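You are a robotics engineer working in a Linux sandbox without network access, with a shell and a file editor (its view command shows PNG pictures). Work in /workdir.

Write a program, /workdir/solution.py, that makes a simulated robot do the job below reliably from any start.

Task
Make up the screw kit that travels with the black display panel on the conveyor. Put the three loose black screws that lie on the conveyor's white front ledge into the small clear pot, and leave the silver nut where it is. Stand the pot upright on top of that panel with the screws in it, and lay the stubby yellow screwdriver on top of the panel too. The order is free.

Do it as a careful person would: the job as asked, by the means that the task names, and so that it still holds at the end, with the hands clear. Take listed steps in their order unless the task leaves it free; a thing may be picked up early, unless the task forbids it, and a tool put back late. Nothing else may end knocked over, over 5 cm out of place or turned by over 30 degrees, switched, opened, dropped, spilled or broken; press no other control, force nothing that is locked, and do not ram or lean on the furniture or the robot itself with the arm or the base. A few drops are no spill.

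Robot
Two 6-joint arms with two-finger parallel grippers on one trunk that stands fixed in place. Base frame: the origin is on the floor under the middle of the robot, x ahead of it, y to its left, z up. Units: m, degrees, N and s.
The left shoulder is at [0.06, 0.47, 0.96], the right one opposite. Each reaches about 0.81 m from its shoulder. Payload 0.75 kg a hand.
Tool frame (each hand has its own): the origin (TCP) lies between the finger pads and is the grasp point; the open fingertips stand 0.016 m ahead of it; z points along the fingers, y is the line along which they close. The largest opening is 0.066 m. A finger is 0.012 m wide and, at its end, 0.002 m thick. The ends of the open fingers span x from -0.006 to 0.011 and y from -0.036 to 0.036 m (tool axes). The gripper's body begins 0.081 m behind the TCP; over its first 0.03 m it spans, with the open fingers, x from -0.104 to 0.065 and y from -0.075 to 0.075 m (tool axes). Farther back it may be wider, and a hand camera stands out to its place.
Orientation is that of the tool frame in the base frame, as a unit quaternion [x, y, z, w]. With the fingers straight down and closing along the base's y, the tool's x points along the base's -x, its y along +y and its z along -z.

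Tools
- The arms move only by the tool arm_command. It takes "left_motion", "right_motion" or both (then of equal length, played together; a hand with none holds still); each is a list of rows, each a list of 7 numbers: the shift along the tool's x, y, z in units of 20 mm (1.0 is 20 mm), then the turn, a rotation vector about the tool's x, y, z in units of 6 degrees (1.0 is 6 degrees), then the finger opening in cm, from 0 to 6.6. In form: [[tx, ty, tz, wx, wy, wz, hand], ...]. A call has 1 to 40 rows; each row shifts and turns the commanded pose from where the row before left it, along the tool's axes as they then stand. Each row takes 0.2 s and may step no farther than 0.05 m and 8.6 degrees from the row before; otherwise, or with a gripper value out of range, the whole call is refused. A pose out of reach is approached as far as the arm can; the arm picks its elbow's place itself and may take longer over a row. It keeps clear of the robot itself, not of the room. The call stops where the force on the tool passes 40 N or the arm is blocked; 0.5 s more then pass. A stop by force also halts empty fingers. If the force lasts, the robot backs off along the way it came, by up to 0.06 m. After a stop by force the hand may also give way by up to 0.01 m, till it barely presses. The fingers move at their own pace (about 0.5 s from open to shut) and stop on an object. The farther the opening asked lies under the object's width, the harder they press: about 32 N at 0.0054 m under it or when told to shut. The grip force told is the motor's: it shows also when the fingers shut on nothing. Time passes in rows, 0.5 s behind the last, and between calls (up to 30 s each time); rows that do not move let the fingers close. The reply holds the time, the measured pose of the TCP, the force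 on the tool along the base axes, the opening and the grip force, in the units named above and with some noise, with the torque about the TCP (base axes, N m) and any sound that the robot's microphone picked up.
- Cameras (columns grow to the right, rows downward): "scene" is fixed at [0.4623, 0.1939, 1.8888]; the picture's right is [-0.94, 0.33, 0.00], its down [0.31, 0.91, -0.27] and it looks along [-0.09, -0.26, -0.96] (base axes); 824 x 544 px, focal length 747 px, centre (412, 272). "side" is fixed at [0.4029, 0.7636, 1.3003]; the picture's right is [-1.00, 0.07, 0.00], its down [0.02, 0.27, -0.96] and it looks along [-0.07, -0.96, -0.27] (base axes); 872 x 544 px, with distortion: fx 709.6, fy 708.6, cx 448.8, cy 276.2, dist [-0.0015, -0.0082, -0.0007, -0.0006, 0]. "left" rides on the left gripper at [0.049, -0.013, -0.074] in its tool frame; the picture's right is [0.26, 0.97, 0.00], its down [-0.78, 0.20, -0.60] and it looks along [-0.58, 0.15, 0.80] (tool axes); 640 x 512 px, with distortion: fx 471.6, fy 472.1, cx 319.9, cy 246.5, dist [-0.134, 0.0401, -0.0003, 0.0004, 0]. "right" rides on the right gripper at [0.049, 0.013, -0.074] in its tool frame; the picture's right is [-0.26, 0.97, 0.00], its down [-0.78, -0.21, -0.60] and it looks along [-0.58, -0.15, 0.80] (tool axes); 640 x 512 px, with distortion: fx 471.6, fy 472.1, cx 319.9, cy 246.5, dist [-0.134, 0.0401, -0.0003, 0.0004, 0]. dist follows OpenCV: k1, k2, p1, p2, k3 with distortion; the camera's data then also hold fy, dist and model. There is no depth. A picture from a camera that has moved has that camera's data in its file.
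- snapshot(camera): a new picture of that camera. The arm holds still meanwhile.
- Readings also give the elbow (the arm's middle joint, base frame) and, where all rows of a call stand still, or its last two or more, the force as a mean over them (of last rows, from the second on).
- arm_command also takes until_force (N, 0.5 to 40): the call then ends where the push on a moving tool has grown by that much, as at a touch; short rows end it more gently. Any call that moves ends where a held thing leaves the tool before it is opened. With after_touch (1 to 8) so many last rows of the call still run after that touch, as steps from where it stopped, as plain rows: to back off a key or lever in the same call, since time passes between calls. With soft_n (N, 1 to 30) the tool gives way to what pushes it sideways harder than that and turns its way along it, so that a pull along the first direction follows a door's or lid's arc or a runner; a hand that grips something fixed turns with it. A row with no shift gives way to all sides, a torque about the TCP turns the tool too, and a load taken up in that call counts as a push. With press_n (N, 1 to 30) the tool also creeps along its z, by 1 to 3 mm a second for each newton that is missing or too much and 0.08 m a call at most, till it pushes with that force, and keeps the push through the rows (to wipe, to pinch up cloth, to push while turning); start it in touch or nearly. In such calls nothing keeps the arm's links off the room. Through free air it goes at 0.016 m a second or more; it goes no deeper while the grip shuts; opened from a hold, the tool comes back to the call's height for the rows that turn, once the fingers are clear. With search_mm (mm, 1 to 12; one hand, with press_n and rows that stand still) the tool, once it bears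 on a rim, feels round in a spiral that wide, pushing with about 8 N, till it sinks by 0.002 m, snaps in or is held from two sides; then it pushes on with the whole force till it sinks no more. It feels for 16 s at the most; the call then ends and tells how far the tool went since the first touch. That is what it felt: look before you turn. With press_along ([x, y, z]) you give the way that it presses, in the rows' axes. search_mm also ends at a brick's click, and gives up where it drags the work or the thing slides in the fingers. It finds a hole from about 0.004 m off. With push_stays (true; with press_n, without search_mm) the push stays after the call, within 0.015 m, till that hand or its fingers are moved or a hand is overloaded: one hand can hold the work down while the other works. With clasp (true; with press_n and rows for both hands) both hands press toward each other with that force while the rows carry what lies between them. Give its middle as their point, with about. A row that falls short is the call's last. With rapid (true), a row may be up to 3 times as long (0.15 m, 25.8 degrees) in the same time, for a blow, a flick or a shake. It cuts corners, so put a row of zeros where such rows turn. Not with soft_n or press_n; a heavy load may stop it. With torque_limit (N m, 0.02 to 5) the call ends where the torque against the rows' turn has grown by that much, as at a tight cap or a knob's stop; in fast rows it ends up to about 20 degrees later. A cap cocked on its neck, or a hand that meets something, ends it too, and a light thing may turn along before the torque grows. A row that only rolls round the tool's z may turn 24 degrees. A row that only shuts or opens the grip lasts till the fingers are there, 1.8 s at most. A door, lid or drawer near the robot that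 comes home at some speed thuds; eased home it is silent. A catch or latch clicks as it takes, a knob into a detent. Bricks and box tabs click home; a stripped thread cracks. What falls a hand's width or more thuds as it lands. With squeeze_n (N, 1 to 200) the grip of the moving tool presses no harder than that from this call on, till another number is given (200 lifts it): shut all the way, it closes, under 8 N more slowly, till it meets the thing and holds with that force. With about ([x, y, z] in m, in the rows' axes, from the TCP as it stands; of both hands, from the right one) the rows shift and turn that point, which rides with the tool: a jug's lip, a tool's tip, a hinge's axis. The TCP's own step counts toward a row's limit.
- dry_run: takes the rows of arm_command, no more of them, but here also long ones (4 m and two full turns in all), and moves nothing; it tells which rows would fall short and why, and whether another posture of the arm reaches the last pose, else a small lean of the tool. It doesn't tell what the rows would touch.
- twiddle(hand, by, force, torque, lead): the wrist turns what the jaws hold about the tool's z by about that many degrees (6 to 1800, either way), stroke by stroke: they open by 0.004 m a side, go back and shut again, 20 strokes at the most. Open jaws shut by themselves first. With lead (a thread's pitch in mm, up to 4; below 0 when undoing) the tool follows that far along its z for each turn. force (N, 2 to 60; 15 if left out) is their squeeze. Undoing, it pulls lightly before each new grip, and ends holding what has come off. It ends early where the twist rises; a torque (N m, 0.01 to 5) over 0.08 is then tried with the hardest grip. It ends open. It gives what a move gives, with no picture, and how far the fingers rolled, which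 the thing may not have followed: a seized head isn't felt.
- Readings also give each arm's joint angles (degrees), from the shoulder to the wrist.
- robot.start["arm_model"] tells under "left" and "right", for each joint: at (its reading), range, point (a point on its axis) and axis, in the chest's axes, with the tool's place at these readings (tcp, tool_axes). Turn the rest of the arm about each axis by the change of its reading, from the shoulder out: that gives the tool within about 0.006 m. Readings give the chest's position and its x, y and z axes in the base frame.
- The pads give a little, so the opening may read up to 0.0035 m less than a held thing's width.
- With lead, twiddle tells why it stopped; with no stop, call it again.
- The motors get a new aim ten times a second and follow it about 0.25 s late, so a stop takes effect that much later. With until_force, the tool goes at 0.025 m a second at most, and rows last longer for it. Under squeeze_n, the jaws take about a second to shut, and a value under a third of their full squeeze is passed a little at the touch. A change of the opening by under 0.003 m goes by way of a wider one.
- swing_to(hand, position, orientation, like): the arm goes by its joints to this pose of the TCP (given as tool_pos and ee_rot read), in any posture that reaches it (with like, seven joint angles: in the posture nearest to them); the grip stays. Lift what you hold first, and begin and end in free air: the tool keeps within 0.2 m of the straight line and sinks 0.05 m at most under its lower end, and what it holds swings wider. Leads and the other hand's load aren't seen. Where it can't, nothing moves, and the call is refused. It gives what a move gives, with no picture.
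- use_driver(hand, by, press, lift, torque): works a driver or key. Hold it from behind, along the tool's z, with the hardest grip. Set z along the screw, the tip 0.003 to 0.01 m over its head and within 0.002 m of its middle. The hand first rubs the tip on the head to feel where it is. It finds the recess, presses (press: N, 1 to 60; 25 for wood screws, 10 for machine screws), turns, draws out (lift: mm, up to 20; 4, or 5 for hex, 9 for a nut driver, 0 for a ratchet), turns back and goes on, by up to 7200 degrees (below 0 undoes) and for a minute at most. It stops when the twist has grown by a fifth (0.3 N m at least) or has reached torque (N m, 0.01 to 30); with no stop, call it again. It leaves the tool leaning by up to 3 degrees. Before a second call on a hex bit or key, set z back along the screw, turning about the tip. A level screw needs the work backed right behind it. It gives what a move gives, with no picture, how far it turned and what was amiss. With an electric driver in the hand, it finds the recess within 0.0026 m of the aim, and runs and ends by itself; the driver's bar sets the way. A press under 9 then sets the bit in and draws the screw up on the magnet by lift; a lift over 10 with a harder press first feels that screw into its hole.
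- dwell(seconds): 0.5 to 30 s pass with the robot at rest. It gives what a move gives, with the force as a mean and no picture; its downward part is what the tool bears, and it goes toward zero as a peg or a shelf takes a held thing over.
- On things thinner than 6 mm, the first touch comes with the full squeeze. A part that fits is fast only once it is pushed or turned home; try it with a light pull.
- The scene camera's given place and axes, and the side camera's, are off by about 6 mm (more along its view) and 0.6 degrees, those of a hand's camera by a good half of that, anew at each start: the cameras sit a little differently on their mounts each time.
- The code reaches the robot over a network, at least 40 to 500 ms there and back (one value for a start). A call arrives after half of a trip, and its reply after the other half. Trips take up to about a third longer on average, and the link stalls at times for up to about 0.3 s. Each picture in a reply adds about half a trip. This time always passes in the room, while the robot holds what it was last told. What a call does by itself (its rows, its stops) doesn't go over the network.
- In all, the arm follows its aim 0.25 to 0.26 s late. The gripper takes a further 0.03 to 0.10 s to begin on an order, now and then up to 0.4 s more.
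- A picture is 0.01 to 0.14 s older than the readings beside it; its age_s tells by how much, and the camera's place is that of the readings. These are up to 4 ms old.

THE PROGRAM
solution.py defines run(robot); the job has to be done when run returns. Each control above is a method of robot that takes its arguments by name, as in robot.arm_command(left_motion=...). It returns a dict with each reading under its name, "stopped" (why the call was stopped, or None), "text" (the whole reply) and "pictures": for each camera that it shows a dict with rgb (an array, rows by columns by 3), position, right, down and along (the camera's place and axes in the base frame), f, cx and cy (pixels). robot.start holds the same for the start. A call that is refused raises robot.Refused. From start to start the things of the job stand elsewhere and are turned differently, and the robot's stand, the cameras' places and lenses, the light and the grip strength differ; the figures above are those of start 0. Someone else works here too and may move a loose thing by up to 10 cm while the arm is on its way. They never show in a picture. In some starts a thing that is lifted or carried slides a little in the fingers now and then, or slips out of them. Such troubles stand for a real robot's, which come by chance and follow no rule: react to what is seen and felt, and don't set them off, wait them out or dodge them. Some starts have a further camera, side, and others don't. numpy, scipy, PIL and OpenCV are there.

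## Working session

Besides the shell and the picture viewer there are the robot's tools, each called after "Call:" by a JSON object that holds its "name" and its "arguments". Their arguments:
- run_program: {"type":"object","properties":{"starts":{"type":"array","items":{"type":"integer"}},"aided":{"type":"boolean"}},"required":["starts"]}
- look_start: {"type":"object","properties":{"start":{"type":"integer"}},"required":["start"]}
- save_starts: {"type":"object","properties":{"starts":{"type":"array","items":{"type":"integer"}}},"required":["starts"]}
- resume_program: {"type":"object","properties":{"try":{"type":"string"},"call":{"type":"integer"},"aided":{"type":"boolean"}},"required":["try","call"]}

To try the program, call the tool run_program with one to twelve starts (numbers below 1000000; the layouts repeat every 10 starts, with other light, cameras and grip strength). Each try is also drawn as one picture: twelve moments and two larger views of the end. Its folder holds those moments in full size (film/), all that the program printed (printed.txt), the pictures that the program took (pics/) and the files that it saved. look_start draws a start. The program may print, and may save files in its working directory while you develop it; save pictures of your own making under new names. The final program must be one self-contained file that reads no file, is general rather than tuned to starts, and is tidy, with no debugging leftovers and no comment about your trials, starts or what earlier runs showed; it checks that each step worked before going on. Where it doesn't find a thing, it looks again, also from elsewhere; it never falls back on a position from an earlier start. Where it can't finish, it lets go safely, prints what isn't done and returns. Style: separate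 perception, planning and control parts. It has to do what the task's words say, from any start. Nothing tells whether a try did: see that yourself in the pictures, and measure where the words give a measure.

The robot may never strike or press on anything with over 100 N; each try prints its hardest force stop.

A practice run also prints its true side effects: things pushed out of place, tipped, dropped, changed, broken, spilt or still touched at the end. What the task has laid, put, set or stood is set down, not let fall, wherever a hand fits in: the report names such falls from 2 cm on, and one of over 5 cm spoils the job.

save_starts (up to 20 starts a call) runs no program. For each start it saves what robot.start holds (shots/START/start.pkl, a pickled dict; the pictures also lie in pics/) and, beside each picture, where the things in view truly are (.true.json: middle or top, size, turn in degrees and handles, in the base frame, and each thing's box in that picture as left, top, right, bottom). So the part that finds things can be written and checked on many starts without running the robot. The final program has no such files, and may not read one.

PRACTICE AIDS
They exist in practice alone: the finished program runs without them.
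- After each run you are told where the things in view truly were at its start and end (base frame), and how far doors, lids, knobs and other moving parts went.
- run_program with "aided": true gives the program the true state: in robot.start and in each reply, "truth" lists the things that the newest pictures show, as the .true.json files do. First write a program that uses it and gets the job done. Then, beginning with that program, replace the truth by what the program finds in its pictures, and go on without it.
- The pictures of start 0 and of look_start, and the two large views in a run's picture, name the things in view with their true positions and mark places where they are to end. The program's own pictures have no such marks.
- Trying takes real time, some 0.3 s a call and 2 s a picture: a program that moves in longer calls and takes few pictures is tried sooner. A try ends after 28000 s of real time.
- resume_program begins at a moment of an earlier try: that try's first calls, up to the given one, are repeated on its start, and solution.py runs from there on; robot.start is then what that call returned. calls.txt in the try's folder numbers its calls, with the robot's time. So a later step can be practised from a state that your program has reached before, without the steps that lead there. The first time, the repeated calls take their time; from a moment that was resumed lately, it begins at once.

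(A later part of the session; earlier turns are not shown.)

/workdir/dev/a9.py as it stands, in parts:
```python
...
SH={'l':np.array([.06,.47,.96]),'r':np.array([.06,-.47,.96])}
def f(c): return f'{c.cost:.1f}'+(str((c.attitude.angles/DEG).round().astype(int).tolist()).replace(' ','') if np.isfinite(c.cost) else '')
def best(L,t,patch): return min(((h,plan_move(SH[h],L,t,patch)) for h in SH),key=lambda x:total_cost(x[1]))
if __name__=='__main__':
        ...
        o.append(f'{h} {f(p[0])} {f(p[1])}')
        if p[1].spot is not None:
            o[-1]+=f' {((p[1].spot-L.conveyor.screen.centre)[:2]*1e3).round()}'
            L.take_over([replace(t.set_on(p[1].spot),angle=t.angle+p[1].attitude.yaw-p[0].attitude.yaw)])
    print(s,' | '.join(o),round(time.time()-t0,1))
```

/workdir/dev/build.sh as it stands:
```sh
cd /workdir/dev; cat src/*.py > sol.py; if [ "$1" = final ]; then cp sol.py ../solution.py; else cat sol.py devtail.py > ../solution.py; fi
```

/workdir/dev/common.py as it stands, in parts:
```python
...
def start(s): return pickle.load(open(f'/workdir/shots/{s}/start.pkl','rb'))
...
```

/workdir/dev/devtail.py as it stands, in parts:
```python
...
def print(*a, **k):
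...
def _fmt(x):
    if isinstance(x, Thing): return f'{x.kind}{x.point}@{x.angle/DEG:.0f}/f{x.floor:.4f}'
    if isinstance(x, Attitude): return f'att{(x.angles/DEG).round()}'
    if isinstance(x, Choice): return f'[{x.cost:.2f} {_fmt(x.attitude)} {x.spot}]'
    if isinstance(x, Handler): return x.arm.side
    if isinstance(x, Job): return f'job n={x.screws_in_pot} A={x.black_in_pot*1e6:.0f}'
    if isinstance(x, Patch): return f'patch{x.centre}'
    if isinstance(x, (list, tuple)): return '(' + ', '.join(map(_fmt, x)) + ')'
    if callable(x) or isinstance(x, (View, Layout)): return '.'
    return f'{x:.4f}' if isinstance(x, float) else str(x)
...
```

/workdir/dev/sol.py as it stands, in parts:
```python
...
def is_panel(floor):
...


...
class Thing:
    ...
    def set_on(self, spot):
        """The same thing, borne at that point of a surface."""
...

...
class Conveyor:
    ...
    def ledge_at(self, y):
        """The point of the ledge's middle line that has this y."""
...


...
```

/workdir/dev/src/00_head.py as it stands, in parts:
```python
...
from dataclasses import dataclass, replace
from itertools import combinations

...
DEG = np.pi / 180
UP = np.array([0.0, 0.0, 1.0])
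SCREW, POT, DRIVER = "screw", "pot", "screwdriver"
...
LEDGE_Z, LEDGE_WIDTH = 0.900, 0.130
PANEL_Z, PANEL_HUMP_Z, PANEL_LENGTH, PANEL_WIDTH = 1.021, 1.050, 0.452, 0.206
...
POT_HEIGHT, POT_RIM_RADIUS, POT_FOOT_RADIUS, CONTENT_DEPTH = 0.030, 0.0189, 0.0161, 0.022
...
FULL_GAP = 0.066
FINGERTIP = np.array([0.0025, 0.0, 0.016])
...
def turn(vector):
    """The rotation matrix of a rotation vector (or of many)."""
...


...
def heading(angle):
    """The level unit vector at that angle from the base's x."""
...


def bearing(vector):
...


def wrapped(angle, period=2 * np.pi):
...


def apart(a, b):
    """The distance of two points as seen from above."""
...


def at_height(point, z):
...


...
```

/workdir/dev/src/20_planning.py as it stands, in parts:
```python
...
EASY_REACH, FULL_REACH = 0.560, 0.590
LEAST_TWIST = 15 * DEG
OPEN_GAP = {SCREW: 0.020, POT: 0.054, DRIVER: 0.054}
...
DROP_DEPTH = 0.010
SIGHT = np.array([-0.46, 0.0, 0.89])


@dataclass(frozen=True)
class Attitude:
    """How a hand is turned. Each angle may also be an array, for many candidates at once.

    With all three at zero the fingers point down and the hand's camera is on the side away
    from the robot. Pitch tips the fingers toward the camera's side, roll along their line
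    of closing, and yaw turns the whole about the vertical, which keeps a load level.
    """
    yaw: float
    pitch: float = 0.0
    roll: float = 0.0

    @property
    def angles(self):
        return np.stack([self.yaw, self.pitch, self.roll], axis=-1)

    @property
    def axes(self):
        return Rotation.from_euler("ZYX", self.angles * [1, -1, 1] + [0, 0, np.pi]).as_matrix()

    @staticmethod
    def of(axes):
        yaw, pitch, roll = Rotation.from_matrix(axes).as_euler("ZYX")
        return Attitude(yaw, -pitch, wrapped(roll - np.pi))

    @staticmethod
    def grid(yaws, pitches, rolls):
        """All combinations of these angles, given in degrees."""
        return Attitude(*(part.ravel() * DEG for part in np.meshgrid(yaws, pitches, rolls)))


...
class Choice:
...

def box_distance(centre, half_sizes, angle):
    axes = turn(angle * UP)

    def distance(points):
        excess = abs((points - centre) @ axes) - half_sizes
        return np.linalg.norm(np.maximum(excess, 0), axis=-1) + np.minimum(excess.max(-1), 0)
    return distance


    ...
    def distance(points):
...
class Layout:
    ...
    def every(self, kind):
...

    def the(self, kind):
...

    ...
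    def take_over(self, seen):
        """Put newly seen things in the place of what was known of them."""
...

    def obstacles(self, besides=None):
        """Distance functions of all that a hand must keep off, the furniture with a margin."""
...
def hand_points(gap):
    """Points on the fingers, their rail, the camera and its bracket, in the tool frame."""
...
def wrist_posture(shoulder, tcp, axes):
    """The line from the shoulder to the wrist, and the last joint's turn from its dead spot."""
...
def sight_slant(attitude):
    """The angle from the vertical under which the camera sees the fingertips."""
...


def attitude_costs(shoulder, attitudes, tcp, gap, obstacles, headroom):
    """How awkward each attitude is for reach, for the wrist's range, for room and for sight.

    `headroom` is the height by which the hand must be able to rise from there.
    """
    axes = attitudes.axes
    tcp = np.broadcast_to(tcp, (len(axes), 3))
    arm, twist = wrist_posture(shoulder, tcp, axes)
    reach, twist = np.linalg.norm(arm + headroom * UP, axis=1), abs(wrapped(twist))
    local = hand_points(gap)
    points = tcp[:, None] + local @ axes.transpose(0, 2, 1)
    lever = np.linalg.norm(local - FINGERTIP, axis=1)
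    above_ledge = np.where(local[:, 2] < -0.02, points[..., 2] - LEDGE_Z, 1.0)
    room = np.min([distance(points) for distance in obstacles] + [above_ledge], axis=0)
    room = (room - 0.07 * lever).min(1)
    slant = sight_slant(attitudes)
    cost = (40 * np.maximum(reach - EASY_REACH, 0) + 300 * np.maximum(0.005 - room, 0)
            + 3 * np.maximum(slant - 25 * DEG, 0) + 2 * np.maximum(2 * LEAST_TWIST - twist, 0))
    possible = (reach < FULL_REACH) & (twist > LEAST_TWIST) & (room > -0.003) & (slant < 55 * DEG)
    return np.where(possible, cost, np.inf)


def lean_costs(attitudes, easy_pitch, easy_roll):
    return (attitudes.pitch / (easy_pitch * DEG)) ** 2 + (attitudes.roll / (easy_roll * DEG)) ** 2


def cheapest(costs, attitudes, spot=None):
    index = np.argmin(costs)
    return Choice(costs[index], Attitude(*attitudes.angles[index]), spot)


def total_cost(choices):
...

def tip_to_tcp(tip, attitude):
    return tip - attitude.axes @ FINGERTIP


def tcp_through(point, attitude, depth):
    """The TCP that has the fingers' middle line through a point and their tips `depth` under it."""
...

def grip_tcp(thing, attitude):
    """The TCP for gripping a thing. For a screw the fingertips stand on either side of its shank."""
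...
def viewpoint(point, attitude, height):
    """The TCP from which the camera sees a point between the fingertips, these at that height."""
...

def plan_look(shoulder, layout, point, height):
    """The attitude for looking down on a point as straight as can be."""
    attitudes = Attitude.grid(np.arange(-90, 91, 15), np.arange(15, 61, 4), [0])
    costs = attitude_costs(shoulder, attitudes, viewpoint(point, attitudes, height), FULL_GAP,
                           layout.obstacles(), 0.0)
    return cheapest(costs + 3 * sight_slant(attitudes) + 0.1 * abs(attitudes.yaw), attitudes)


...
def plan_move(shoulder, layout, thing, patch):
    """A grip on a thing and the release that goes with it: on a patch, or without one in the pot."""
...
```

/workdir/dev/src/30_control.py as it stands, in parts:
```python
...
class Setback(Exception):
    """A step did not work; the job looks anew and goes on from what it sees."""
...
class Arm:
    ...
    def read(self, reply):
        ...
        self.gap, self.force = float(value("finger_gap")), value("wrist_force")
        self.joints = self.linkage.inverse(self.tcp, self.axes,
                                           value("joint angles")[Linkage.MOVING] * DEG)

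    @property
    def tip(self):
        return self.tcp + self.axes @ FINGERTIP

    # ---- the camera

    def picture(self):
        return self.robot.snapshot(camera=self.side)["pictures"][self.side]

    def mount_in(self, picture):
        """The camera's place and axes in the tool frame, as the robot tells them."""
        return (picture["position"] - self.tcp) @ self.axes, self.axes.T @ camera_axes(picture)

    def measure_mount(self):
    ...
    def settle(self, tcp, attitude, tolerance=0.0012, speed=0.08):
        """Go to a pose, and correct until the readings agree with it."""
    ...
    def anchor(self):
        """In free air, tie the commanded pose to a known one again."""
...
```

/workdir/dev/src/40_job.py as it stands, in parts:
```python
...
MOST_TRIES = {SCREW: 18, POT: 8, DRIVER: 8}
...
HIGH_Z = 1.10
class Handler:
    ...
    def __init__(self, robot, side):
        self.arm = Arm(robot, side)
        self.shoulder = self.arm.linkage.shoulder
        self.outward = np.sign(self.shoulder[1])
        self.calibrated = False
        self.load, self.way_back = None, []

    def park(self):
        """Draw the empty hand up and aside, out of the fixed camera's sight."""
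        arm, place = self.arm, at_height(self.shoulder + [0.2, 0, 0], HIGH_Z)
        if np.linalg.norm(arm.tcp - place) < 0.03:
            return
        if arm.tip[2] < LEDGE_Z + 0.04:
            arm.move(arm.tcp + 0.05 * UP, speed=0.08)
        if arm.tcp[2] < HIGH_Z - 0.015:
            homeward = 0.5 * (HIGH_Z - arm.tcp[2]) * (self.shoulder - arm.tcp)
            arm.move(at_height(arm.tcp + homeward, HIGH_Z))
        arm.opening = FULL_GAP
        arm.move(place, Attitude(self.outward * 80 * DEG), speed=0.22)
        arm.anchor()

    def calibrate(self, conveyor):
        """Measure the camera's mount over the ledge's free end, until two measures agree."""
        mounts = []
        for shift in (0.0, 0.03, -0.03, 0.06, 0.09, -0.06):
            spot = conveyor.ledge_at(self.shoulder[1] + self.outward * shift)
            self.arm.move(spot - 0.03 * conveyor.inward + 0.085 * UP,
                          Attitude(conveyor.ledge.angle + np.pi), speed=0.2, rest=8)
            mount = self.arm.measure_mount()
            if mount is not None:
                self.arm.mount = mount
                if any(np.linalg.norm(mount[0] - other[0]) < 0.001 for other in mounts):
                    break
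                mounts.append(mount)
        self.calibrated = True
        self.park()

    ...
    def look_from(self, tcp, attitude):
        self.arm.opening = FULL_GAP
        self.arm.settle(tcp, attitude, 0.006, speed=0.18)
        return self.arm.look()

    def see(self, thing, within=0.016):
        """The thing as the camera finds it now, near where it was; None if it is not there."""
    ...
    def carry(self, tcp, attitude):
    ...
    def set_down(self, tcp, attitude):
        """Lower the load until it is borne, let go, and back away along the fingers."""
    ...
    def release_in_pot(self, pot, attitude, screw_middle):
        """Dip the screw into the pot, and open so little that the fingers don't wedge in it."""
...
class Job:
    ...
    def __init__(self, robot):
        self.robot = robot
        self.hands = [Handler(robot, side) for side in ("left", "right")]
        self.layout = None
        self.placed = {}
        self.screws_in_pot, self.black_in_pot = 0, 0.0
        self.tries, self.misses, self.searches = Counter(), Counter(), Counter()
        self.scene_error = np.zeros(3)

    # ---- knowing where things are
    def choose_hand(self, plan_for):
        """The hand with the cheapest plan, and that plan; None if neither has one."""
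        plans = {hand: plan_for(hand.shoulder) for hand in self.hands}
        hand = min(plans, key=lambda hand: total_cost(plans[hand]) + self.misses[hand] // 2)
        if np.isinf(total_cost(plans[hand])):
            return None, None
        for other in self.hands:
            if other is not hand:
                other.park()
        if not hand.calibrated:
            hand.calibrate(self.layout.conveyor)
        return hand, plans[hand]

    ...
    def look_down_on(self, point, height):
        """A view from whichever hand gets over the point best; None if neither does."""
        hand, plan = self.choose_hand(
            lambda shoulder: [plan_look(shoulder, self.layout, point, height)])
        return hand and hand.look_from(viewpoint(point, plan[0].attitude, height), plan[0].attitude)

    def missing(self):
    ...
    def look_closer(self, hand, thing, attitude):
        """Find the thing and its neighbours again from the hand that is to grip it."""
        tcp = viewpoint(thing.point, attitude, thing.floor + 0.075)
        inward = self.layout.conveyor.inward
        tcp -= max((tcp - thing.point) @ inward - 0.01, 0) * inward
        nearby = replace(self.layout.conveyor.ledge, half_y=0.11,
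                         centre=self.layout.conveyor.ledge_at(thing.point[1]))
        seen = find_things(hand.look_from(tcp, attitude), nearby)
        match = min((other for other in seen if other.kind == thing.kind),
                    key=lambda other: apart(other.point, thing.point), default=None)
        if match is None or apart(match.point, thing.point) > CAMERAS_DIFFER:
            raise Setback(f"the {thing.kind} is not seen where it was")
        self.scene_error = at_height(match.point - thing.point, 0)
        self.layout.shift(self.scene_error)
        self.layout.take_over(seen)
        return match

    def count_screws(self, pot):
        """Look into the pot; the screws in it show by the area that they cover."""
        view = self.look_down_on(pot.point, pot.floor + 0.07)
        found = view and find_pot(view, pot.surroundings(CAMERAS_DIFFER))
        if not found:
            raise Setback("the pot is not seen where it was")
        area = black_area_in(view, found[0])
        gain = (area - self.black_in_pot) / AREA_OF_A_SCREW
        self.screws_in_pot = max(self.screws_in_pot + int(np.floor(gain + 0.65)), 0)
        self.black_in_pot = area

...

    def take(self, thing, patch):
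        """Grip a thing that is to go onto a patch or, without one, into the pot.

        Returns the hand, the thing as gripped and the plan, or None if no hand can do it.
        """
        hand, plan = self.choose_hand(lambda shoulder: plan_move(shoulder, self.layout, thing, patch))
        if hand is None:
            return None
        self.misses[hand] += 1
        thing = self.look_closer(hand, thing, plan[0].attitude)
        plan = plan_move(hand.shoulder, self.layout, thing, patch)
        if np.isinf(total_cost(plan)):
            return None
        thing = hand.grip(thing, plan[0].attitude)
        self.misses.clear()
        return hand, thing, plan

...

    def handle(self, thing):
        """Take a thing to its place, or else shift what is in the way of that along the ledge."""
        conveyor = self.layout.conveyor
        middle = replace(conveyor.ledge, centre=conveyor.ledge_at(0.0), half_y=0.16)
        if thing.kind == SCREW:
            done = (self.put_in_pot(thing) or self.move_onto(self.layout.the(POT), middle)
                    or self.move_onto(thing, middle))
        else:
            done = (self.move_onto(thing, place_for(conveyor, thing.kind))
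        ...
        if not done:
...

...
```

Call:
{"name": "run_program", "arguments": {"starts": [1,0,6], "aided": true}}

```text
start 1: the program ran to its end; ended at 466 s after 238 calls; force stops 0; side effects: none; picture: runs/008_start1/film.png
truly, at the start (base frame, m): black screw middle [0.323, -0.128, 0.903], turned -90.0 degrees; small pot middle [0.321, -0.043, 0.915], turned -31.0 degrees; black screw middle [0.323, 0.008, 0.903], turned -90.0 degrees; black screw middle [0.303, 0.082, 0.903], turned -90.0 degrees; display panel middle [0.512, 0.019, 1.011], turned -90.0 degrees; stubby screwdriver middle [0.31, 0.206, 0.916], turned 14.0 degrees; front panel screw middle [0.442, -0.026, 1.022], turned to 1440.0 degrees (shut 0.0, open 1440.0); steel nut middle [0.313, 0.32, 0.903], turned -90.0 degrees; conveyor roller middle [0.391, 0.206, 0.881], turned to 0.0 degrees (shut 0.0, open 360.0); conveyor roller middle [0.391, 0.155, 0.881], turned to 0.0 degrees (shut 0.0, open 360.0); conveyor roller middle [0.391, 0.256, 0.881], turned to 0.0 degrees (shut 0.0, open 360.0); conveyor roller middle [0.391, 0.104, 0.881], turned to 0.0 degrees (shut 0.0, open 360.0); conveyor roller middle [0.391, -0.099, 0.881], turned to 0.0 degrees (shut 0.0, open 360.0); conveyor roller middle [0.391, -0.048, 0.881], turned to 0.0 degrees (shut 0.0, open 360.0); conveyor roller middle [0.391, -0.15, 0.881], turned to 0.0 degrees (shut 0.0, open 360.0); conveyor roller middle [0.391, 0.307, 0.881], turned to 0.0 degrees (shut 0.0, open 360.0)
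truly, at the end (base frame, m): black screw middle [0.312, -0.046, 0.913], turned -43.0 degrees; small pot middle [0.313, -0.049, 0.915], turned -23.0 degrees; black screw middle [0.316, -0.053, 0.907], turned -68.0 degrees; black screw middle [0.313, -0.044, 0.907], turned -67.0 degrees; display panel middle [0.512, 0.019, 1.011], turned -90.0 degrees; stubby screwdriver middle [0.521, 0.157, 1.036], turned -12.0 degrees; conveyor roller middle [0.391, -0.455, 0.881], turned to 0.0 degrees (shut 0.0, open 360.0); steel nut middle [0.313, 0.32, 0.903], turned -90.0 degrees; conveyor roller middle [0.391, -0.506, 0.881], turned to -0.0 degrees (shut 0.0, open 360.0); conveyor roller middle [0.391, -0.404, 0.881], turned to 0.0 degrees (shut 0.0, open 360.0); conveyor roller middle [0.391, -0.556, 0.881], turned to -0.0 degrees (shut 0.0, open 360.0); conveyor roller middle [0.391, 0.561, 0.881], turned to 0.0 degrees (shut 0.0, open 360.0); conveyor roller middle [0.391, -0.353, 0.881], turned to 0.0 degrees (shut 0.0, open 360.0); conveyor roller middle [0.391, -0.607, 0.881], turned to -0.0 degrees (shut 0.0, open 360.0); conveyor roller middle [0.391, 0.612, 0.881], turned to 0.0 degrees (shut 0.0, open 360.0); conveyor roller middle [0.391, -0.302, 0.881], turned to 0.0 degrees (shut 0.0, open 360.0)
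truly, parts that move: front panel screw turns from 0 (shut) to 1440 (open) degrees: 1440 at the start, 1440 to 1440 on the way, 1440 at the end; conveyor roller turns from 0 (shut) to 360 (open) degrees: 0 at the start, 0 to 0 on the way, 0 at the end; conveyor roller turns from 0 (shut) to 360 (open) degrees: 0 at the start, 0 to 0 on the way, 0 at the end; conveyor roller turns from 0 (shut) to 360 (open) degrees: 0 at the start, 0 to 0 on the way, 0 at the end; conveyor roller turns from 0 (shut) to 360 (open) degrees: 0 at the start, 0 to 0 on the way, 0 at the end; conveyor roller turns from 0 (shut) to 360 (open) degrees: 0 at the start, 0 to 0 on the way, 0 at the end; conveyor roller turns from 0 (shut) to 360 (open) degrees: 0 at the start, 0 to 0 on the way, 0 at the end; conveyor roller turns from 0 (shut) to 360 (open) degrees: 0 at the start, 0 to 0 on the way, 0 at the end
Setback: a pose is out of reach
Setback: a pose is out of reach
Setback: a pose is out of reach
Setback: a pose is out of reach
Setback: a pose is out of reach
Setback: a pose is out of reach
Setback: a pose is out of reach
Setback: a pose is out of reach
Not done: the pot is not on the panel

start 0: the program ran to its end; ended at 514 s after 335 calls; force stops 0; side effects: none; picture: runs/008_start0/film.png
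truly, at the start (base frame, m): black screw middle [0.373, -0.178, 0.903], turned -90.0 degrees; small pot middle [0.349, -0.094, 0.915], turned -158.0 degrees; black screw middle [0.373, -0.042, 0.903], turned -90.0 degrees; black screw middle [0.353, 0.032, 0.903], turned -90.0 degrees; display panel middle [0.562, -0.031, 1.011], turned -90.0 degrees; stubby screwdriver middle [0.357, 0.163, 0.916], turned -149.0 degrees; front panel screw middle [0.492, -0.076, 1.022], turned to 1440.0 degrees (shut 0.0, open 1440.0); steel nut middle [0.363, 0.27, 0.903], turned -90.0 degrees; conveyor roller middle [0.441, 0.105, 0.881], turned to 0.0 degrees (shut 0.0, open 360.0); conveyor roller middle [0.441, 0.054, 0.881], turned to 0.0 degrees (shut 0.0, open 360.0); conveyor roller middle [0.441, -0.098, 0.881], turned to 0.0 degrees (shut 0.0, open 360.0); conveyor roller middle [0.441, -0.149, 0.881], turned to 0.0 degrees (shut 0.0, open 360.0); conveyor roller middle [0.441, 0.156, 0.881], turned to 0.0 degrees (shut 0.0, open 360.0); conveyor roller middle [0.441, -0.048, 0.881], turned to 0.0 degrees (shut 0.0, open 360.0); conveyor roller middle [0.441, 0.003, 0.881], turned to 0.0 degrees (shut 0.0, open 360.0); conveyor roller middle [0.441, -0.2, 0.881], turned to 0.0 degrees (shut 0.0, open 360.0)
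truly, at the end (base frame, m): black screw middle [0.498, -0.032, 1.034], turned 119.0 degrees; small pot middle [0.498, -0.029, 1.035], turned -123.0 degrees; black screw middle [0.496, -0.025, 1.028], turned 109.0 degrees; black screw middle [0.499, -0.033, 1.027], turned 114.0 degrees; display panel middle [0.562, -0.031, 1.011], turned -90.0 degrees; stubby screwdriver middle [0.536, 0.092, 1.034], turned 156.0 degrees; conveyor roller middle [0.441, -0.454, 0.881], turned to 0.0 degrees (shut 0.0, open 360.0); conveyor roller middle [0.441, -0.505, 0.881], turned to 0.0 degrees (shut 0.0, open 360.0); conveyor roller middle [0.441, -0.403, 0.881], turned to 0.0 degrees (shut 0.0, open 360.0); conveyor roller middle [0.441, -0.556, 0.881], turned to -0.0 degrees (shut 0.0, open 360.0); steel nut middle [0.363, 0.27, 0.903], turned -90.0 degrees; conveyor roller middle [0.441, -0.352, 0.881], turned to 0.0 degrees (shut 0.0, open 360.0); conveyor roller middle [0.441, -0.606, 0.881], turned to -0.0 degrees (shut 0.0, open 360.0); conveyor roller middle [0.441, -0.657, 0.881], turned to -0.0 degrees (shut 0.0, open 360.0); conveyor roller middle [0.441, 0.257, 0.881], turned to 0.0 degrees (shut 0.0, open 360.0); conveyor roller middle [0.441, -0.708, 0.881], turned to -0.0 degrees (shut 0.0, open 360.0)
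truly, parts that move: front panel screw turns from 0 (shut) to 1440 (open) degrees: 1440 at the start, 1440 to 1440 on the way, 1440 at the end; conveyor roller turns from 0 (shut) to 360 (open) degrees: 0 at the start, 0 to 5.2 on the way, 5.2 at the end; conveyor roller turns from 0 (shut) to 360 (open) degrees: 0 at the start, 0 to 5.2 on the way, 2 at the end; conveyor roller turns from 0 (shut) to 360 (open) degrees: 0 at the start, 0 to 5.2 on the way, 2 at the end; conveyor roller turns from 0 (shut) to 360 (open) degrees: 0 at the start, 0 to 5.2 on the way, 2 at the end; conveyor roller turns from 0 (shut) to 360 (open) degrees: 0 at the start, 0 to 0 on the way, 0 at the end; conveyor roller turns from 0 (shut) to 360 (open) degrees: 0 at the start, 0 to 5.2 on the way, 2 at the end; conveyor roller turns from 0 (shut) to 360 (open) degrees: 0 at the start, 0 to 5.2 on the way, 2 at the end
Setback: a pose is out of reach
Setback: a pose is out of reach
Setback: a pose is out of reach
Setback: a pose is out of reach
Setback: a pose is out of reach
Done: the pot with the screws and the screwdriver are on the panel

start 6: the program ran to its end; ended at 500 s after 312 calls; force stops 0; side effects: none; picture: runs/008_start6/film.png
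truly, at the start (base frame, m): black screw middle [0.373, -0.178, 0.903], turned -90.0 degrees; small pot middle [0.374, -0.108, 0.915], turned -23.0 degrees; black screw middle [0.373, -0.042, 0.903], turned -90.0 degrees; black screw middle [0.353, 0.032, 0.903], turned -90.0 degrees; display panel middle [0.562, -0.031, 1.011], turned -90.0 degrees; stubby screwdriver middle [0.354, 0.101, 0.916], turned 138.0 degrees; front panel screw middle [0.492, -0.076, 1.022], turned to 1440.0 degrees (shut 0.0, open 1440.0); conveyor roller middle [0.441, 0.46, 0.881], turned to 0.0 degrees (shut 0.0, open 360.0); conveyor roller middle [0.441, -0.2, 0.881], turned to 0.0 degrees (shut 0.0, open 360.0); conveyor roller middle [0.441, -0.149, 0.881], turned to 0.0 degrees (shut 0.0, open 360.0); conveyor roller middle [0.441, 0.511, 0.881], turned to 0.0 degrees (shut 0.0, open 360.0); conveyor roller middle [0.441, 0.41, 0.881], turned to 0.0 degrees (shut 0.0, open 360.0); conveyor roller middle [0.441, -0.251, 0.881], turned to 0.0 degrees (shut 0.0, open 360.0); conveyor roller middle [0.441, -0.098, 0.881], turned to 0.0 degrees (shut 0.0, open 360.0); conveyor roller middle [0.441, 0.562, 0.881], turned to 0.0 degrees (shut 0.0, open 360.0); steel nut middle [0.363, 0.27, 0.903], turned -90.0 degrees
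truly, at the end (base frame, m): black screw middle [0.491, -0.009, 1.027], turned -68.0 degrees; small pot middle [0.494, -0.01, 1.035], turned 3.0 degrees; black screw middle [0.492, -0.018, 1.034], turned -76.0 degrees; black screw middle [0.495, -0.012, 1.031], turned -114.0 degrees; display panel middle [0.563, -0.032, 1.011], turned -90.0 degrees; stubby screwdriver middle [0.516, 0.122, 1.036], turned 135.0 degrees; conveyor roller middle [0.441, 0.46, 0.881], turned to 0.0 degrees (shut 0.0, open 360.0); conveyor roller middle [0.441, -0.454, 0.881], turned to 0.0 degrees (shut 0.0, open 360.0); conveyor roller middle [0.441, 0.511, 0.881], turned to 0.0 degrees (shut 0.0, open 360.0); conveyor roller middle [0.441, -0.505, 0.881], turned to 0.0 degrees (shut 0.0, open 360.0); conveyor roller middle [0.441, 0.41, 0.881], turned to 0.0 degrees (shut 0.0, open 360.0); conveyor roller middle [0.441, -0.403, 0.881], turned to 0.0 degrees (shut 0.0, open 360.0); conveyor roller middle [0.441, -0.556, 0.881], turned to -0.0 degrees (shut 0.0, open 360.0); conveyor roller middle [0.441, 0.562, 0.881], turned to 0.0 degrees (shut 0.0, open 360.0); steel nut middle [0.363, 0.27, 0.903], turned -90.0 degrees; conveyor roller middle [0.441, 0.359, 0.881], turned to 0.0 degrees (shut 0.0, open 360.0)
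truly, parts that move: front panel screw turns from 0 (shut) to 1440 (open) degrees: 1440 at the start, 1440 to 1440 on the way, 1440 at the end; conveyor roller turns from 0 (shut) to 360 (open) degrees: 0 at the start, 0 to 0 on the way, 0 at the end; conveyor roller turns from 0 (shut) to 360 (open) degrees: 0 at the start, 0 to 6.2 on the way, 6.2 at the end; conveyor roller turns from 0 (shut) to 360 (open) degrees: 0 at the start, 0 to 6.2 on the way, 6.2 at the end; conveyor roller turns from 0 (shut) to 360 (open) degrees: 0 at the start, 0 to 0 on the way, 0 at the end; conveyor roller turns from 0 (shut) to 360 (open) degrees: 0 at the start, 0 to 0 on the way, 0 at the end; conveyor roller turns from 0 (shut) to 360 (open) degrees: 0 at the start, 0 to 0 on the way, 0 at the end; conveyor roller turns from 0 (shut) to 360 (open) degrees: 0 at the start, 0 to 7.6 on the way, 6.2 at the end
Setback: a pose is out of reach
Setback: a pose is out of reach
Setback: a pose is out of reach
Setback: a pose is out of reach
Done: the pot with the screws and the screwdriver are on the panel
```

```bash
cd /workdir/runs; for s in 1 0 6; do echo == $s; grep -v "^#  pic" 008_start$s/trace.txt | grep -B2 -m2 "^Setback" | cut -c1-170; grep "^> take" 008_start$s/trace.txt | sed 's/.*-> //' | cut -c1-170 | sed -n '1,2p;$p'; grep "^> count" 008_start$s/trace.txt| tr '\n' ' '; done
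```

```text
== 1
~  l t=277.0 to [0.3144 0.08   0.9636] by [  7.  124.1   4.6] err [-0.7 -3.   4.6] F [  6.6 -16.2  -0.5] gap 0.0328
~  l t=278.8 to [0.3144 0.08   1.0676] by [ 0.7  3.  99.4] err [-0.1  1.9  1.9] F [ 0.4 -0.7 -8.9] gap 0.0322
Setback: a pose is out of reach
--
~  l t=313.7 to [ 0.3031 -0.0285  0.9867] by [  45.5 -499.1 -119.5] err [ 0.7  0.9 -2.6] F [-6.8 14.7 -1.8] gap 0.066
> look_closer (left, pot[ 0.3061 -0.0459  0.9269]@0/f0.9000, att[280.  35.   0.]) -> pot[ 0.3112 -0.0515  0.9357]@0/f0.9000 (pot[ 0.3112 -0.0515  0.9357]@0/f0.9000, screw
Setback: a pose is out of reach
(left, screwdriver[0.2737 0.1967 0.9165]@15/f0.9000, ([0.26 att[15. 18.  0.] None], [1.80 att[-15.  18.   0.] [0.4888 0.1622 1.021 ]])) 
(right, screw[0.3267 0.0027 0.9044]@-18/f0.9009, ([1.04 att[-17.  18.   4.] None], [0.16 att[0. 8. 0.] None])) 
(left, pot[ 0.3117 -0.0451  0.928 ]@0/f0.9000, ([1.00 att[320.  35.   0.] None], [1.08 att[290.  35.   0.] [0.4874 0.0781 1.021 ]])) 
> count_screws (job n=1 A=86) -> None  > count_screws (job n=2 A=168) -> None  > count_screws (job n=3 A=231) -> None  == 0
~  l t=56.3 to [0.365  0.1013 1.066 ] by [ -0.9   0.9 104.6] err [-0.2 -1.2 -9.2] F [-5.2 12.4 -9.7] gap 0.035
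~  l t=57.5 to [0.365  0.1013 1.066 ] by [0.2 1.2 9.2] err [ 0.9 -0.6 -4.5] F [ 11.4 -23.1   6.2] gap 0.035
Setback: a pose is out of reach
--
~  l t=97.3 to [0.365  0.1012 0.9621] by [-16.3 -69.1  -0.6] err [ 0.5 -0.6 -3. ] F [-7.7 18.3 -3.6] gap 0.031
~  l t=99.5 to [0.365  0.1012 1.0661] by [ -0.5   0.6 107. ] err [-0.   0.3 -0.5] F [-9.2 19.8 -9.4] gap 0.031
Setback: a pose is out of reach
(left, screwdriver[0.3744 0.1981 0.9165]@-148/f0.9000, ([1.06 att[33. 36.  0.] None], [3.32 att[-57.  36.   0.] [0.54   0.0981 1.021 ]])) 
(left, screwdriver[0.383  0.1716 0.9165]@-146/f0.9000, ([1.06 att[35. 36.  0.] None], [3.30 att[-55.  36.   0.] [0.54   0.0981 1.021 ]])) 
(right, pot[ 0.3555 -0.0939  0.927 ]@0/f0.9000, ([1.31 att[ 0. 40.  0.] None], [3.02 att[30. 40.  0.] [ 0.5   -0.026  1.021]])) 
> count_screws (job n=1 A=77) -> None  > count_screws (job n=2 A=166) -> None  > count_screws (job n=3 A=200) -> None  == 6
~  l t=53.2 to [0.363  0.1132 0.9605] by [-10.7  15.    0. ] err [2.6 2.2 0.7] F [ 10.7 -12.1  -1.1] gap 0.0348
~  l t=55.0 to [0.363  0.1132 1.0645] by [ -2.6  -2.2 103.3] err [ 1.1 -0.3 -0.4] F [ 0.3 -0.9 -9.9] gap 0.0348
Setback: a pose is out of reach
--
~  l t=102.3 to [0.362  0.1127 0.9612] by [-8.7 16.8 -0.1] err [ 0.5 -0.1  0.9] F [  8.6 -13.8  -2.6] gap 0.0336
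~  l t=104.2 to [0.362  0.1127 1.0652] by [ -0.5   0.1 103.1] err [-2.3 -1.1  1.8] F [  0.8   0.2 -10.3] gap 0.0336
Setback: a pose is out of reach
(left, screwdriver[0.3769 0.0958 0.9165]@138/f0.9000, ([1.16 att[319.  36.   0.] None], [2.58 att[304.  36.   0.] [0.538  0.1101 1.021 ]])) 
(left, screwdriver[0.3738 0.0927 0.9165]@135/f0.9000, ([1.26 att[316.  36.   4.] None], [3.14 att[301.  36.   4.] [0.5371 0.1095 1.021 ]])) 
(right, pot[ 0.3745 -0.1223  0.9274]@0/f0.9000, ([1.31 att[ 0. 40.  0.] None], [4.02 att[30. 40.  0.] [ 0.498 -0.016  1.021]])) 
> count_screws (job n=1 A=83) -> None  > count_screws (job n=2 A=162) -> None  > count_screws (job n=3 A=238) -> None  
```

```bash
cd /workdir/dev; python3 - <<'E'
p='src/20_planning.py'; s=open(p).read()
a=s.index("@dataclass\nclass Choice"); b=s.index("def box_distance")
s=s[:a]+'''@dataclass
class Choice:
    """The best pose for a step, and what it costs; an infinite cost means that none will do."""
    cost: float = np.inf
    tcp: np.ndarray = None
    attitude: Attitude = None
    twist: float = None


'''+s[b:]
a=s.index("def attitude_costs("); b=s.index("def tip_to_tcp")
s=s[:a]+'''def lean_costs(attitudes, easy_pitch, easy_roll):
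    return (attitudes.pitch / (easy_pitch * DEG)) ** 2 + (attitudes.roll / (easy_roll * DEG)) ** 2


def total_cost(choices):
    return sum(choice.cost for choice in choices)


'''+s[b:]
a=s.index("def plan_look(")
s=s[:a]+'''def carried(thing, start, end):
    """Where a thing gets to when the hand that holds it goes level from one pose to another."""
    swivel = end.attitude.yaw - start.attitude.yaw
    return replace(thing, point=end.tcp + turn(swivel * UP) @ (thing.point - start.tcp),
                   floor=thing.floor + end.tcp[2] - start.tcp[2], angle=thing.angle + swivel)


def place_for(conveyor, kind):
    """The patch where a thing belongs; the screwdriver keeps to one end, to leave room for the pot."""
    screen = conveyor.screen
    if kind != DRIVER:
        return screen
    shift = 0.45 * (screen.centre - conveyor.panel.centre)
    return replace(screen, centre=screen.centre + shift, half_y=screen.half_y - np.linalg.norm(shift))


@dataclass
class Planner:
    """Chooses poses for one arm. With a `twist`, the wrist must get there from it by a short turn."""
    shoulder: np.ndarray
    layout: Layout
    twist: float = None

    def after(self, choice):
        return replace(self, twist=choice.twist)

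    def best(self, tcp, attitudes, costs, gap, headroom, besides=None):
        """The pose that is least awkward for reach, for the wrist's range, for room and for sight.

        `headroom` is the height by which the hand must be able to rise from there, and `besides`
        the kind of thing that it may touch.
        """
        axes = attitudes.axes
        tcp = np.broadcast_to(tcp, (len(axes), 3))
        arm, twist = wrist_posture(self.shoulder, tcp, axes)
        reach, from_stop = np.linalg.norm(arm + headroom * UP, axis=1), abs(wrapped(twist))
        turning = 0 * twist if self.twist is None else abs(twist - self.twist)
        local = hand_points(gap)
        points = tcp[:, None] + local @ axes.transpose(0, 2, 1)
        above_ledge = np.where(local[:, 2] < -0.02, points[..., 2] - LEDGE_Z, 1.0)
        room = np.min([distance(points) for distance in self.layout.obstacles(besides)]
                      + [above_ledge], axis=0)
        room = (room - 0.07 * np.linalg.norm(local - FINGERTIP, axis=1)).min(1)
        slant = sight_slant(attitudes)
        costs = (costs + 40 * np.maximum(reach - EASY_REACH, 0) + 300 * np.maximum(0.005 - room, 0)
                 + 3 * np.maximum(slant - 25 * DEG, 0)
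                 + 2 * np.maximum(2 * LEAST_TWIST - from_stop, 0) + 0.3 * turning)
        costs[(reach > FULL_REACH) | (room < -0.003) | (slant > 55 * DEG)
              | (from_stop < LEAST_TWIST) | (turning > 130 * DEG)] = np.inf
        index = np.argmin(costs)
        return Choice(costs[index], tcp[index], Attitude(*attitudes.angles[index]), twist[index])

    def look(self, point, height):
        """The pose for looking down on a point as straight as can be."""
        attitudes = Attitude.grid(np.arange(-90, 91, 15), np.arange(15, 61, 4), [0])
        return self.best(viewpoint(point, attitudes, height), attitudes,
                         3 * sight_slant(attitudes) + 0.3 * abs(attitudes.yaw), FULL_GAP, 0.0)

    def grips(self, thing):
        """The best grips on a thing, one for each pitch and each way round, the cheapest first."""
        if thing.kind == POT:
            outward = bearing(thing.point - self.shoulder) / DEG
            yaws, rolls = outward + np.arange(0, 360, 10).reshape(2, -1), [0]
        else:
            skews = np.arange(-30, 31, 10) if thing.kind == SCREW else np.arange(-20, 21, 5)
            yaws, rolls = thing.angle / DEG + np.add.outer([0, 180], skews), np.arange(-24, 25, 4)
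        choices = []
        for way, pitch in product(yaws, np.arange(-30, 43, 6)):
            attitudes = Attitude.grid(way, [pitch], rolls)
            costs = lean_costs(attitudes, 20 if thing.kind == SCREW else 35, 9)
            if thing.kind != POT:
                costs += (wrapped(attitudes.yaw - thing.angle, np.pi) / (10 * DEG)) ** 2
            choices.append(self.best(grip_tcp(thing, attitudes), attitudes, costs,
                                     OPEN_GAP[thing.kind], 0.07, thing.kind))
        return sorted(choices, key=lambda choice: choice.cost)

    def screw_drop(self):
        """The pose for dipping the fingertips into the pot."""
        attitudes = Attitude.grid(np.arange(0, 360, 15), np.arange(-12, 37, 4), np.arange(-16, 17, 4))
        return self.best(tcp_through(self.layout.the(POT).point, attitudes, DROP_DEPTH), attitudes,
                         lean_costs(attitudes, 20, 14), 0.01, 0.04, POT)

    def setting_down(self, thing, grip, patch):
        """The pose for setting a thing, held as in `grip`, on the best spot of a patch."""
        attitudes = grip.attitude.swivelled(SWIVELS)
        others = [point for other in self.layout.things if other is not thing
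                  for point in other.spine]
        choices = []
        for spot in patch.grid(0.02, margin=-0.035).reshape(-1, 3):
            there = replace(thing.set_on(spot), angle=thing.angle + SWIVELS)
            inset = patch.inset(there.spine).min(0)
            free = np.min([apart(there.spine, point).min(0) for point in others] + [inset + 1], 0)
            costs = 40 * (max(0.07 - patch.inset(spot), 0) + np.maximum(0.03 - inset, 0)
                          + np.maximum(0.085 - free, 0))
            costs[(inset < 0.005) | (free < 0.045)] = np.inf
            choices.append(self.best(grip_tcp(there, attitudes), attitudes, costs,
                                     OPEN_GAP[thing.kind], 0.04, thing.kind))
        return min(choices, key=lambda choice: choice.cost)

    def move(self, thing, patch):
        """A grip and the release that goes with it: on a patch, or without one in the pot."""
        best = Choice(), Choice()
        for grip in self.grips(thing):
            if grip.cost < total_cost(best):
                then = self.after(grip)
                release = then.setting_down(thing, grip, patch) if patch else then.screw_drop()
                best = min(best, (grip, release), key=total_cost)
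        return best

    def way(self, thing, grip, end):
        """Poses that lead toward the TCP `end`: low along the ledge, and up before the panel."""
        low = grip.tcp[2] + 0.048
        way = [(at_height(grip.tcp, low), grip.attitude)]
        if end[2] > PANEL_Z:
            conveyor = self.layout.conveyor
            ahead = ((replace(thing, angle=thing.angle + SWIVELS).spine - thing.point)
                     @ conveyor.inward).max(0)
            feet = [self.after(grip).best(
                at_height(conveyor.ledge_at(y), low)
                + np.minimum(0.04 - ahead, inset)[:, None] * conveyor.inward,
                grip.attitude.swivelled(SWIVELS), 30 * abs(inset) + 10 * abs(y - end[1]),
                OPEN_GAP[thing.kind], end[2] - low, thing.kind)
                for inset, y in product((0.0, -0.02), (end[1], grip.tcp[1]))]
            foot = min(feet, key=lambda choice: choice.cost)
            way += [(foot.tcp, foot.attitude), (at_height(foot.tcp, end[2]), foot.attitude)]
        return way


'''
s=s.replace('''    @staticmethod
    def of(axes):''','''    def swivelled(self, swivels):
        return Attitude(self.yaw + swivels, self.pitch + 0 * swivels, self.roll + 0 * swivels)

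    @staticmethod
    def of(axes):''')
s=s.replace("SIGHT = np.array([-0.46, 0.0, 0.89])\n","SIGHT = np.array([-0.46, 0.0, 0.89])\nSWIVELS = np.arange(0, 360, 15) * DEG\n")
open(p,'w').write(s)
p='src/00_head.py'; s=open(p).read()
s=s.replace("import combinations","import combinations, product")
open(p,'w').write(s)

p='src/30_control.py'; s=open(p).read()
s=s.replace('''    # ---- the camera
''','''    @property
    def twist(self):
        return wrist_posture(self.linkage.shoulder, self.tcp, self.axes)[1]

    # ---- the camera
''')
open(p,'w').write(s)

p='src/40_job.py'; s=open(p).read()
s=s.replace('''        self.outward = np.sign(self.shoulder[1])
''','''        self.park_place = at_height(self.shoulder + [0.2, 0, 0], HIGH_Z)
''')
a=s.index("    def park(self):"); b=s.index("    def calibrate(")
s=s[:a]+'''    def park(self):
        """Draw the empty hand up and aside, out of the fixed camera's sight."""
        arm = self.arm
        if np.linalg.norm(arm.tcp - self.park_place) < 0.03:
            return
        if arm.tip[2] < LEDGE_Z + 0.04:
            arm.move(arm.tcp + 0.05 * UP, speed=0.08)
        if arm.tcp[2] < HIGH_Z - 0.015:
            homeward = 0.5 * (HIGH_Z - arm.tcp[2]) * (self.shoulder - arm.tcp)
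            arm.move(at_height(arm.tcp + homeward, HIGH_Z))
        arm.opening = FULL_GAP
        self.wind_toward(arm.twist)
        arm.anchor()

    def wind_toward(self, twist):
        """At the park place, turn the wrist to the same side of its stop as this twist."""
        self.arm.move(self.park_place, Attitude(np.sign(np.pi - twist) * 80 * DEG), speed=0.22)

'''+s[b:]
s=s.replace("self.shoulder[1] + self.outward * shift","self.shoulder[1] + np.sign(self.shoulder[1]) * shift")
s=s.replace('''        self.arm.opening = FULL_GAP
        self.arm.settle(tcp, attitude, 0.006, speed=0.18)
''','''        twist = wrist_posture(self.shoulder, tcp, attitude.axes)[1]
        if abs(twist - self.arm.twist) > 110 * DEG:
            self.park()
            self.wind_toward(twist)
        self.arm.opening = FULL_GAP
        self.arm.settle(tcp, attitude, 0.006, speed=0.18)
''')
s=s.replace('''        plans = {hand: plan_for(hand.shoulder) for hand in self.hands}
        hand = min(plans, key=lambda hand: total_cost(plans[hand]) + self.misses[hand] // 2)
''','''        plans = {hand: plan_for(Planner(hand.shoulder, self.layout)) for hand in self.hands}
        hand = min(plans, key=lambda hand: total_cost(plans[hand]) + self.misses[hand] // 2
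                   - 4 * apart(hand.arm.tcp, hand.park_place))
''')
s=s.replace('''        hand, plan = self.choose_hand(
            lambda shoulder: [plan_look(shoulder, self.layout, point, height)])
        return hand and hand.look_from(viewpoint(point, plan[0].attitude, height), plan[0].attitude)
''','''        hand, plan = self.choose_hand(lambda planner: [planner.look(point, height)])
        return hand and hand.look_from(plan[0].tcp, plan[0].attitude)
''')
s=s.replace("gain + 0.65","gain + 0.75")
a=s.index("    def take(self"); b=s.index("    def handle(self")
s=s[:a]+'''    def planner(self, hand):
        """A planner for poses that the hand gets to without unwinding its wrist."""
        return Planner(hand.shoulder, self.layout, hand.arm.twist)

    def take(self, thing, patch):
        """Grip a thing that is to go onto a patch or, without one, into the pot.

        Returns the hand, the thing as gripped, the grip and the release; None if no hand can.
        """
        hand, plan = self.choose_hand(lambda planner: planner.move(thing, patch))
        if hand is None:
            return None
        self.misses[hand] += 1
        thing = self.look_closer(hand, thing, plan[0].attitude)
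        grip, release = self.planner(hand).move(thing, patch)
        if np.isinf(grip.cost):
            return None
        thing = hand.grip(thing, grip.attitude)
        self.misses.clear()
        release.tcp = release.tcp + (hand.arm.tcp - grip.tcp) * UP
        return hand, thing, replace(grip, tcp=hand.arm.tcp), release

    def move_onto(self, thing, patch):
        """Take a thing to a free spot of a patch; False if no hand can."""
        taken = self.take(thing, patch)
        if taken is None:
            return False
        hand, thing, grip, release = taken
        there = self.placed[thing.kind] = carried(thing, grip, release)
        above = release.tcp + (0.028 if is_panel(there.floor) else 0.048) * UP
        for pose in self.planner(hand).way(thing, grip, above) + [(above, release.attitude)]:
            hand.carry(*pose)
        hand.set_down(release.tcp, release.attitude)
        if hand.see(there, 0.02) is None:
            raise Setback(f"the {thing.kind} is not seen where it was set down")
        return True

    def put_in_pot(self, screw):
        """Take a screw into the pot; False if no hand can."""
        taken = self.take(screw, None)
        if taken is None:
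            return False
        hand, screw, grip, drop = taken
        screw_middle = (screw.point - hand.arm.tip) @ hand.arm.axes[:, 0]
        pot = self.layout.the(POT)
        above = tip_to_tcp(at_height(pot.point - 0.018 * heading(drop.attitude.yaw),
                                     pot.floor + POT_HEIGHT + 0.020), drop.attitude)
        for pose in self.planner(hand).way(screw, grip, above) + [(above, drop.attitude)]:
            hand.carry(*pose)
        pot = hand.see(pot, 0.02)
        if pot is None:
            raise Setback("the pot is not seen where it was")
        self.count_screws(hand.release_in_pot(pot, drop.attitude, screw_middle))
        return True

    def next_thing(self):
        """The screwdriver goes first and the pot last, so that nothing passes over the filled pot."""
        for kind in (DRIVER, SCREW, POT) if self.layout.the(POT) else (DRIVER,):
            things = [thing for thing in self.layout.every(kind) if not is_panel(thing.floor)]
            if things and self.tries[kind] < MOST_TRIES[kind]:
                self.tries[kind] += 1
                return things[self.tries[kind] % len(things)]
        return None

'''+s[b:]
s=s.replace("        self.scene_error = np.zeros(3)\n","")
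s=s.replace('''        self.scene_error = at_height(match.point - thing.point, 0)
        self.layout.shift(self.scene_error)
''','''        self.layout.shift(at_height(match.point - thing.point, 0))
''')
open(p,'w').write(s)
p='devtail.py'; s=open(p).read()
s=s.replace("{x.spot}","{x.tcp}").replace("(View, Layout)","(View, Layout, Planner)")
open(p,'w').write(s)
p='a9.py'; s=open(p).read()
s=s.replace("plan_move(SH[h],L,t,patch)","Planner(SH[h],L).move(t,patch)")
a=s.index("        if p[1].spot is not None:"); b=s.index("    print(s,")
s=s[:a]+'''        if t.kind!=SCREW:
            w=Planner(SH[h],L).way(t,p[0],p[1].tcp+0.028*UP)
            o[-1]+=f' {((p[1].tcp-L.conveyor.screen.centre)[:2]*1e3).round()} via {w[1][0][:2].round(3)} {w[1][1].yaw/DEG%360:.0f}'
            L.take_over([carried(t,*p)])
'''+s[b:]
open(p,'w').write(s)
E
sh build.sh; python3 a9.py
```

```text
0 l 1.4[31,42,0] 2.8[346,42,0] [-3. 45.] via [0.365 0.112] 31 | r 0.4[14,12,0] 0.1[15,4,0] | r 0.4[-12,12,0] 0.1[345,4,0] | r 2.0[347,6,8] 0.1[345,4,0] | l 1.4[267,42,0] 2.8[297,42,0] [-40. -39.] via [0.365 0.028] 282 10.3
1 l 0.5[14,24,0] 1.9[359,24,0] [-24.  44.] via [0.287 0.161] 14 | r 0.4[14,12,0] 0.1[0,4,0] | r 0.8[-12,12,4] 0.1[0,4,0] | l 0.1[347,6,0] 0.8[330,16,-4] | l 1.1[-43,36,0] 0.9[-13,36,0] [-22. -40.] via [0.315 0.077] 317 9.5
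2 l 0.3[32,18,0] 2.2[362,18,0] [-4. 44.] via [0.315 0.211] 32 | r 0.4[14,12,0] 0.4[0,12,0] | l 0.4[-12,12,0] 0.7[330,16,0] | l 0.1[347,0,0] 0.7[330,16,0] | l 0.5[-31,24,0] 1.1[-16,24,0] [-23. -39.] via [0.315 0.128] 329 7.8
3 l 0.7[25,30,0] 2.1[355,30,0] [16. 44.] via [0.315 0.161] 25 | r 0.4[14,12,0] 0.0[15,4,0] | r 0.8[-12,12,4] 0.1[345,4,0] | l 0.1[347,6,0] 1.3[330,20,-4] | l 1.1[-46,36,0] 0.9[-16,36,0] [-22. -39.] via [0.315 0.078] 329 11.5
4 l 0.7[325,30,0] 1.8[355,30,0] [16. 44.] via [0.315 0.161] 325 | r 0.4[14,12,0] 0.2[0,8,0] | l 1.3[-12,12,-4] 0.8[345,16,-4] | l 0.1[347,6,0] 0.8[330,16,0] | l 1.1[-42,36,0] 1.0[-12,36,0] [-22. -40.] via [0.315 0.077] 318 9.5
5 l 0.7[29,30,0] 2.5[359,30,0] [-4. 44.] via [0.365 0.211] 29 | r 0.4[14,12,0] 0.5[15,12,4] | l 0.4[-12,12,0] 0.4[345,8,-4] | l 0.1[347,6,0] 0.4[345,8,-4] | l 1.1[283,36,0] 1.1[298,36,0] [-21. -38.] via [0.365 0.129] 298 11.6
6 l 1.4[318,42,0] 2.4[348,42,0] [-3. 45.] via [0.365 0.112] 333 | r 0.4[14,12,0] 0.1[0,4,0] | r 0.4[-12,12,0] 0.2[0,4,0] | r 2.0[347,6,8] 0.2[0,4,0] | l 1.5[-41,42,0] 2.7[-26,42,0] [-41. -40.] via [0.365 0.027] 319 12.0
7 l 0.5[48,24,0] 2.1[363,24,0] [-24.  44.] via [0.308 0.161] 48 | r 0.4[14,12,0] 0.0[15,4,0] | r 0.8[-12,12,4] 0.0[345,4,0] | l 0.1[347,6,0] 0.8[330,16,-4] | l 1.1[275,36,0] 0.9[290,36,0] [-21. -38.] via [0.315 0.079] 290 11.3
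8 l 0.1[30,12,0] 1.8[360,12,0] [-24.  44.] via [0.294 0.211] 30 | r 0.4[14,12,0] 0.0[15,4,0] | l 0.4[-12,12,0] 0.4[330,12,0] | l 0.1[347,0,0] 0.4[330,12,0] | l 0.7[-44,30,0] 0.8[-14,30,0] [-23. -39.] via [0.315 0.128] 331 10.5
9 l 0.7[54,30,0] 2.8[339,30,0] [-4. 46.] via [0.315 0.113] 54 | r 0.4[14,12,0] 0.0[15,4,0] | r 0.4[-12,12,0] 0.1[345,4,0] | r 1.2[347,6,4] 0.1[345,4,0] | l 1.4[-46,42,0] 1.3[-31,42,0] [-21. -40.] via [0.315 0.027] 314 10.8
```

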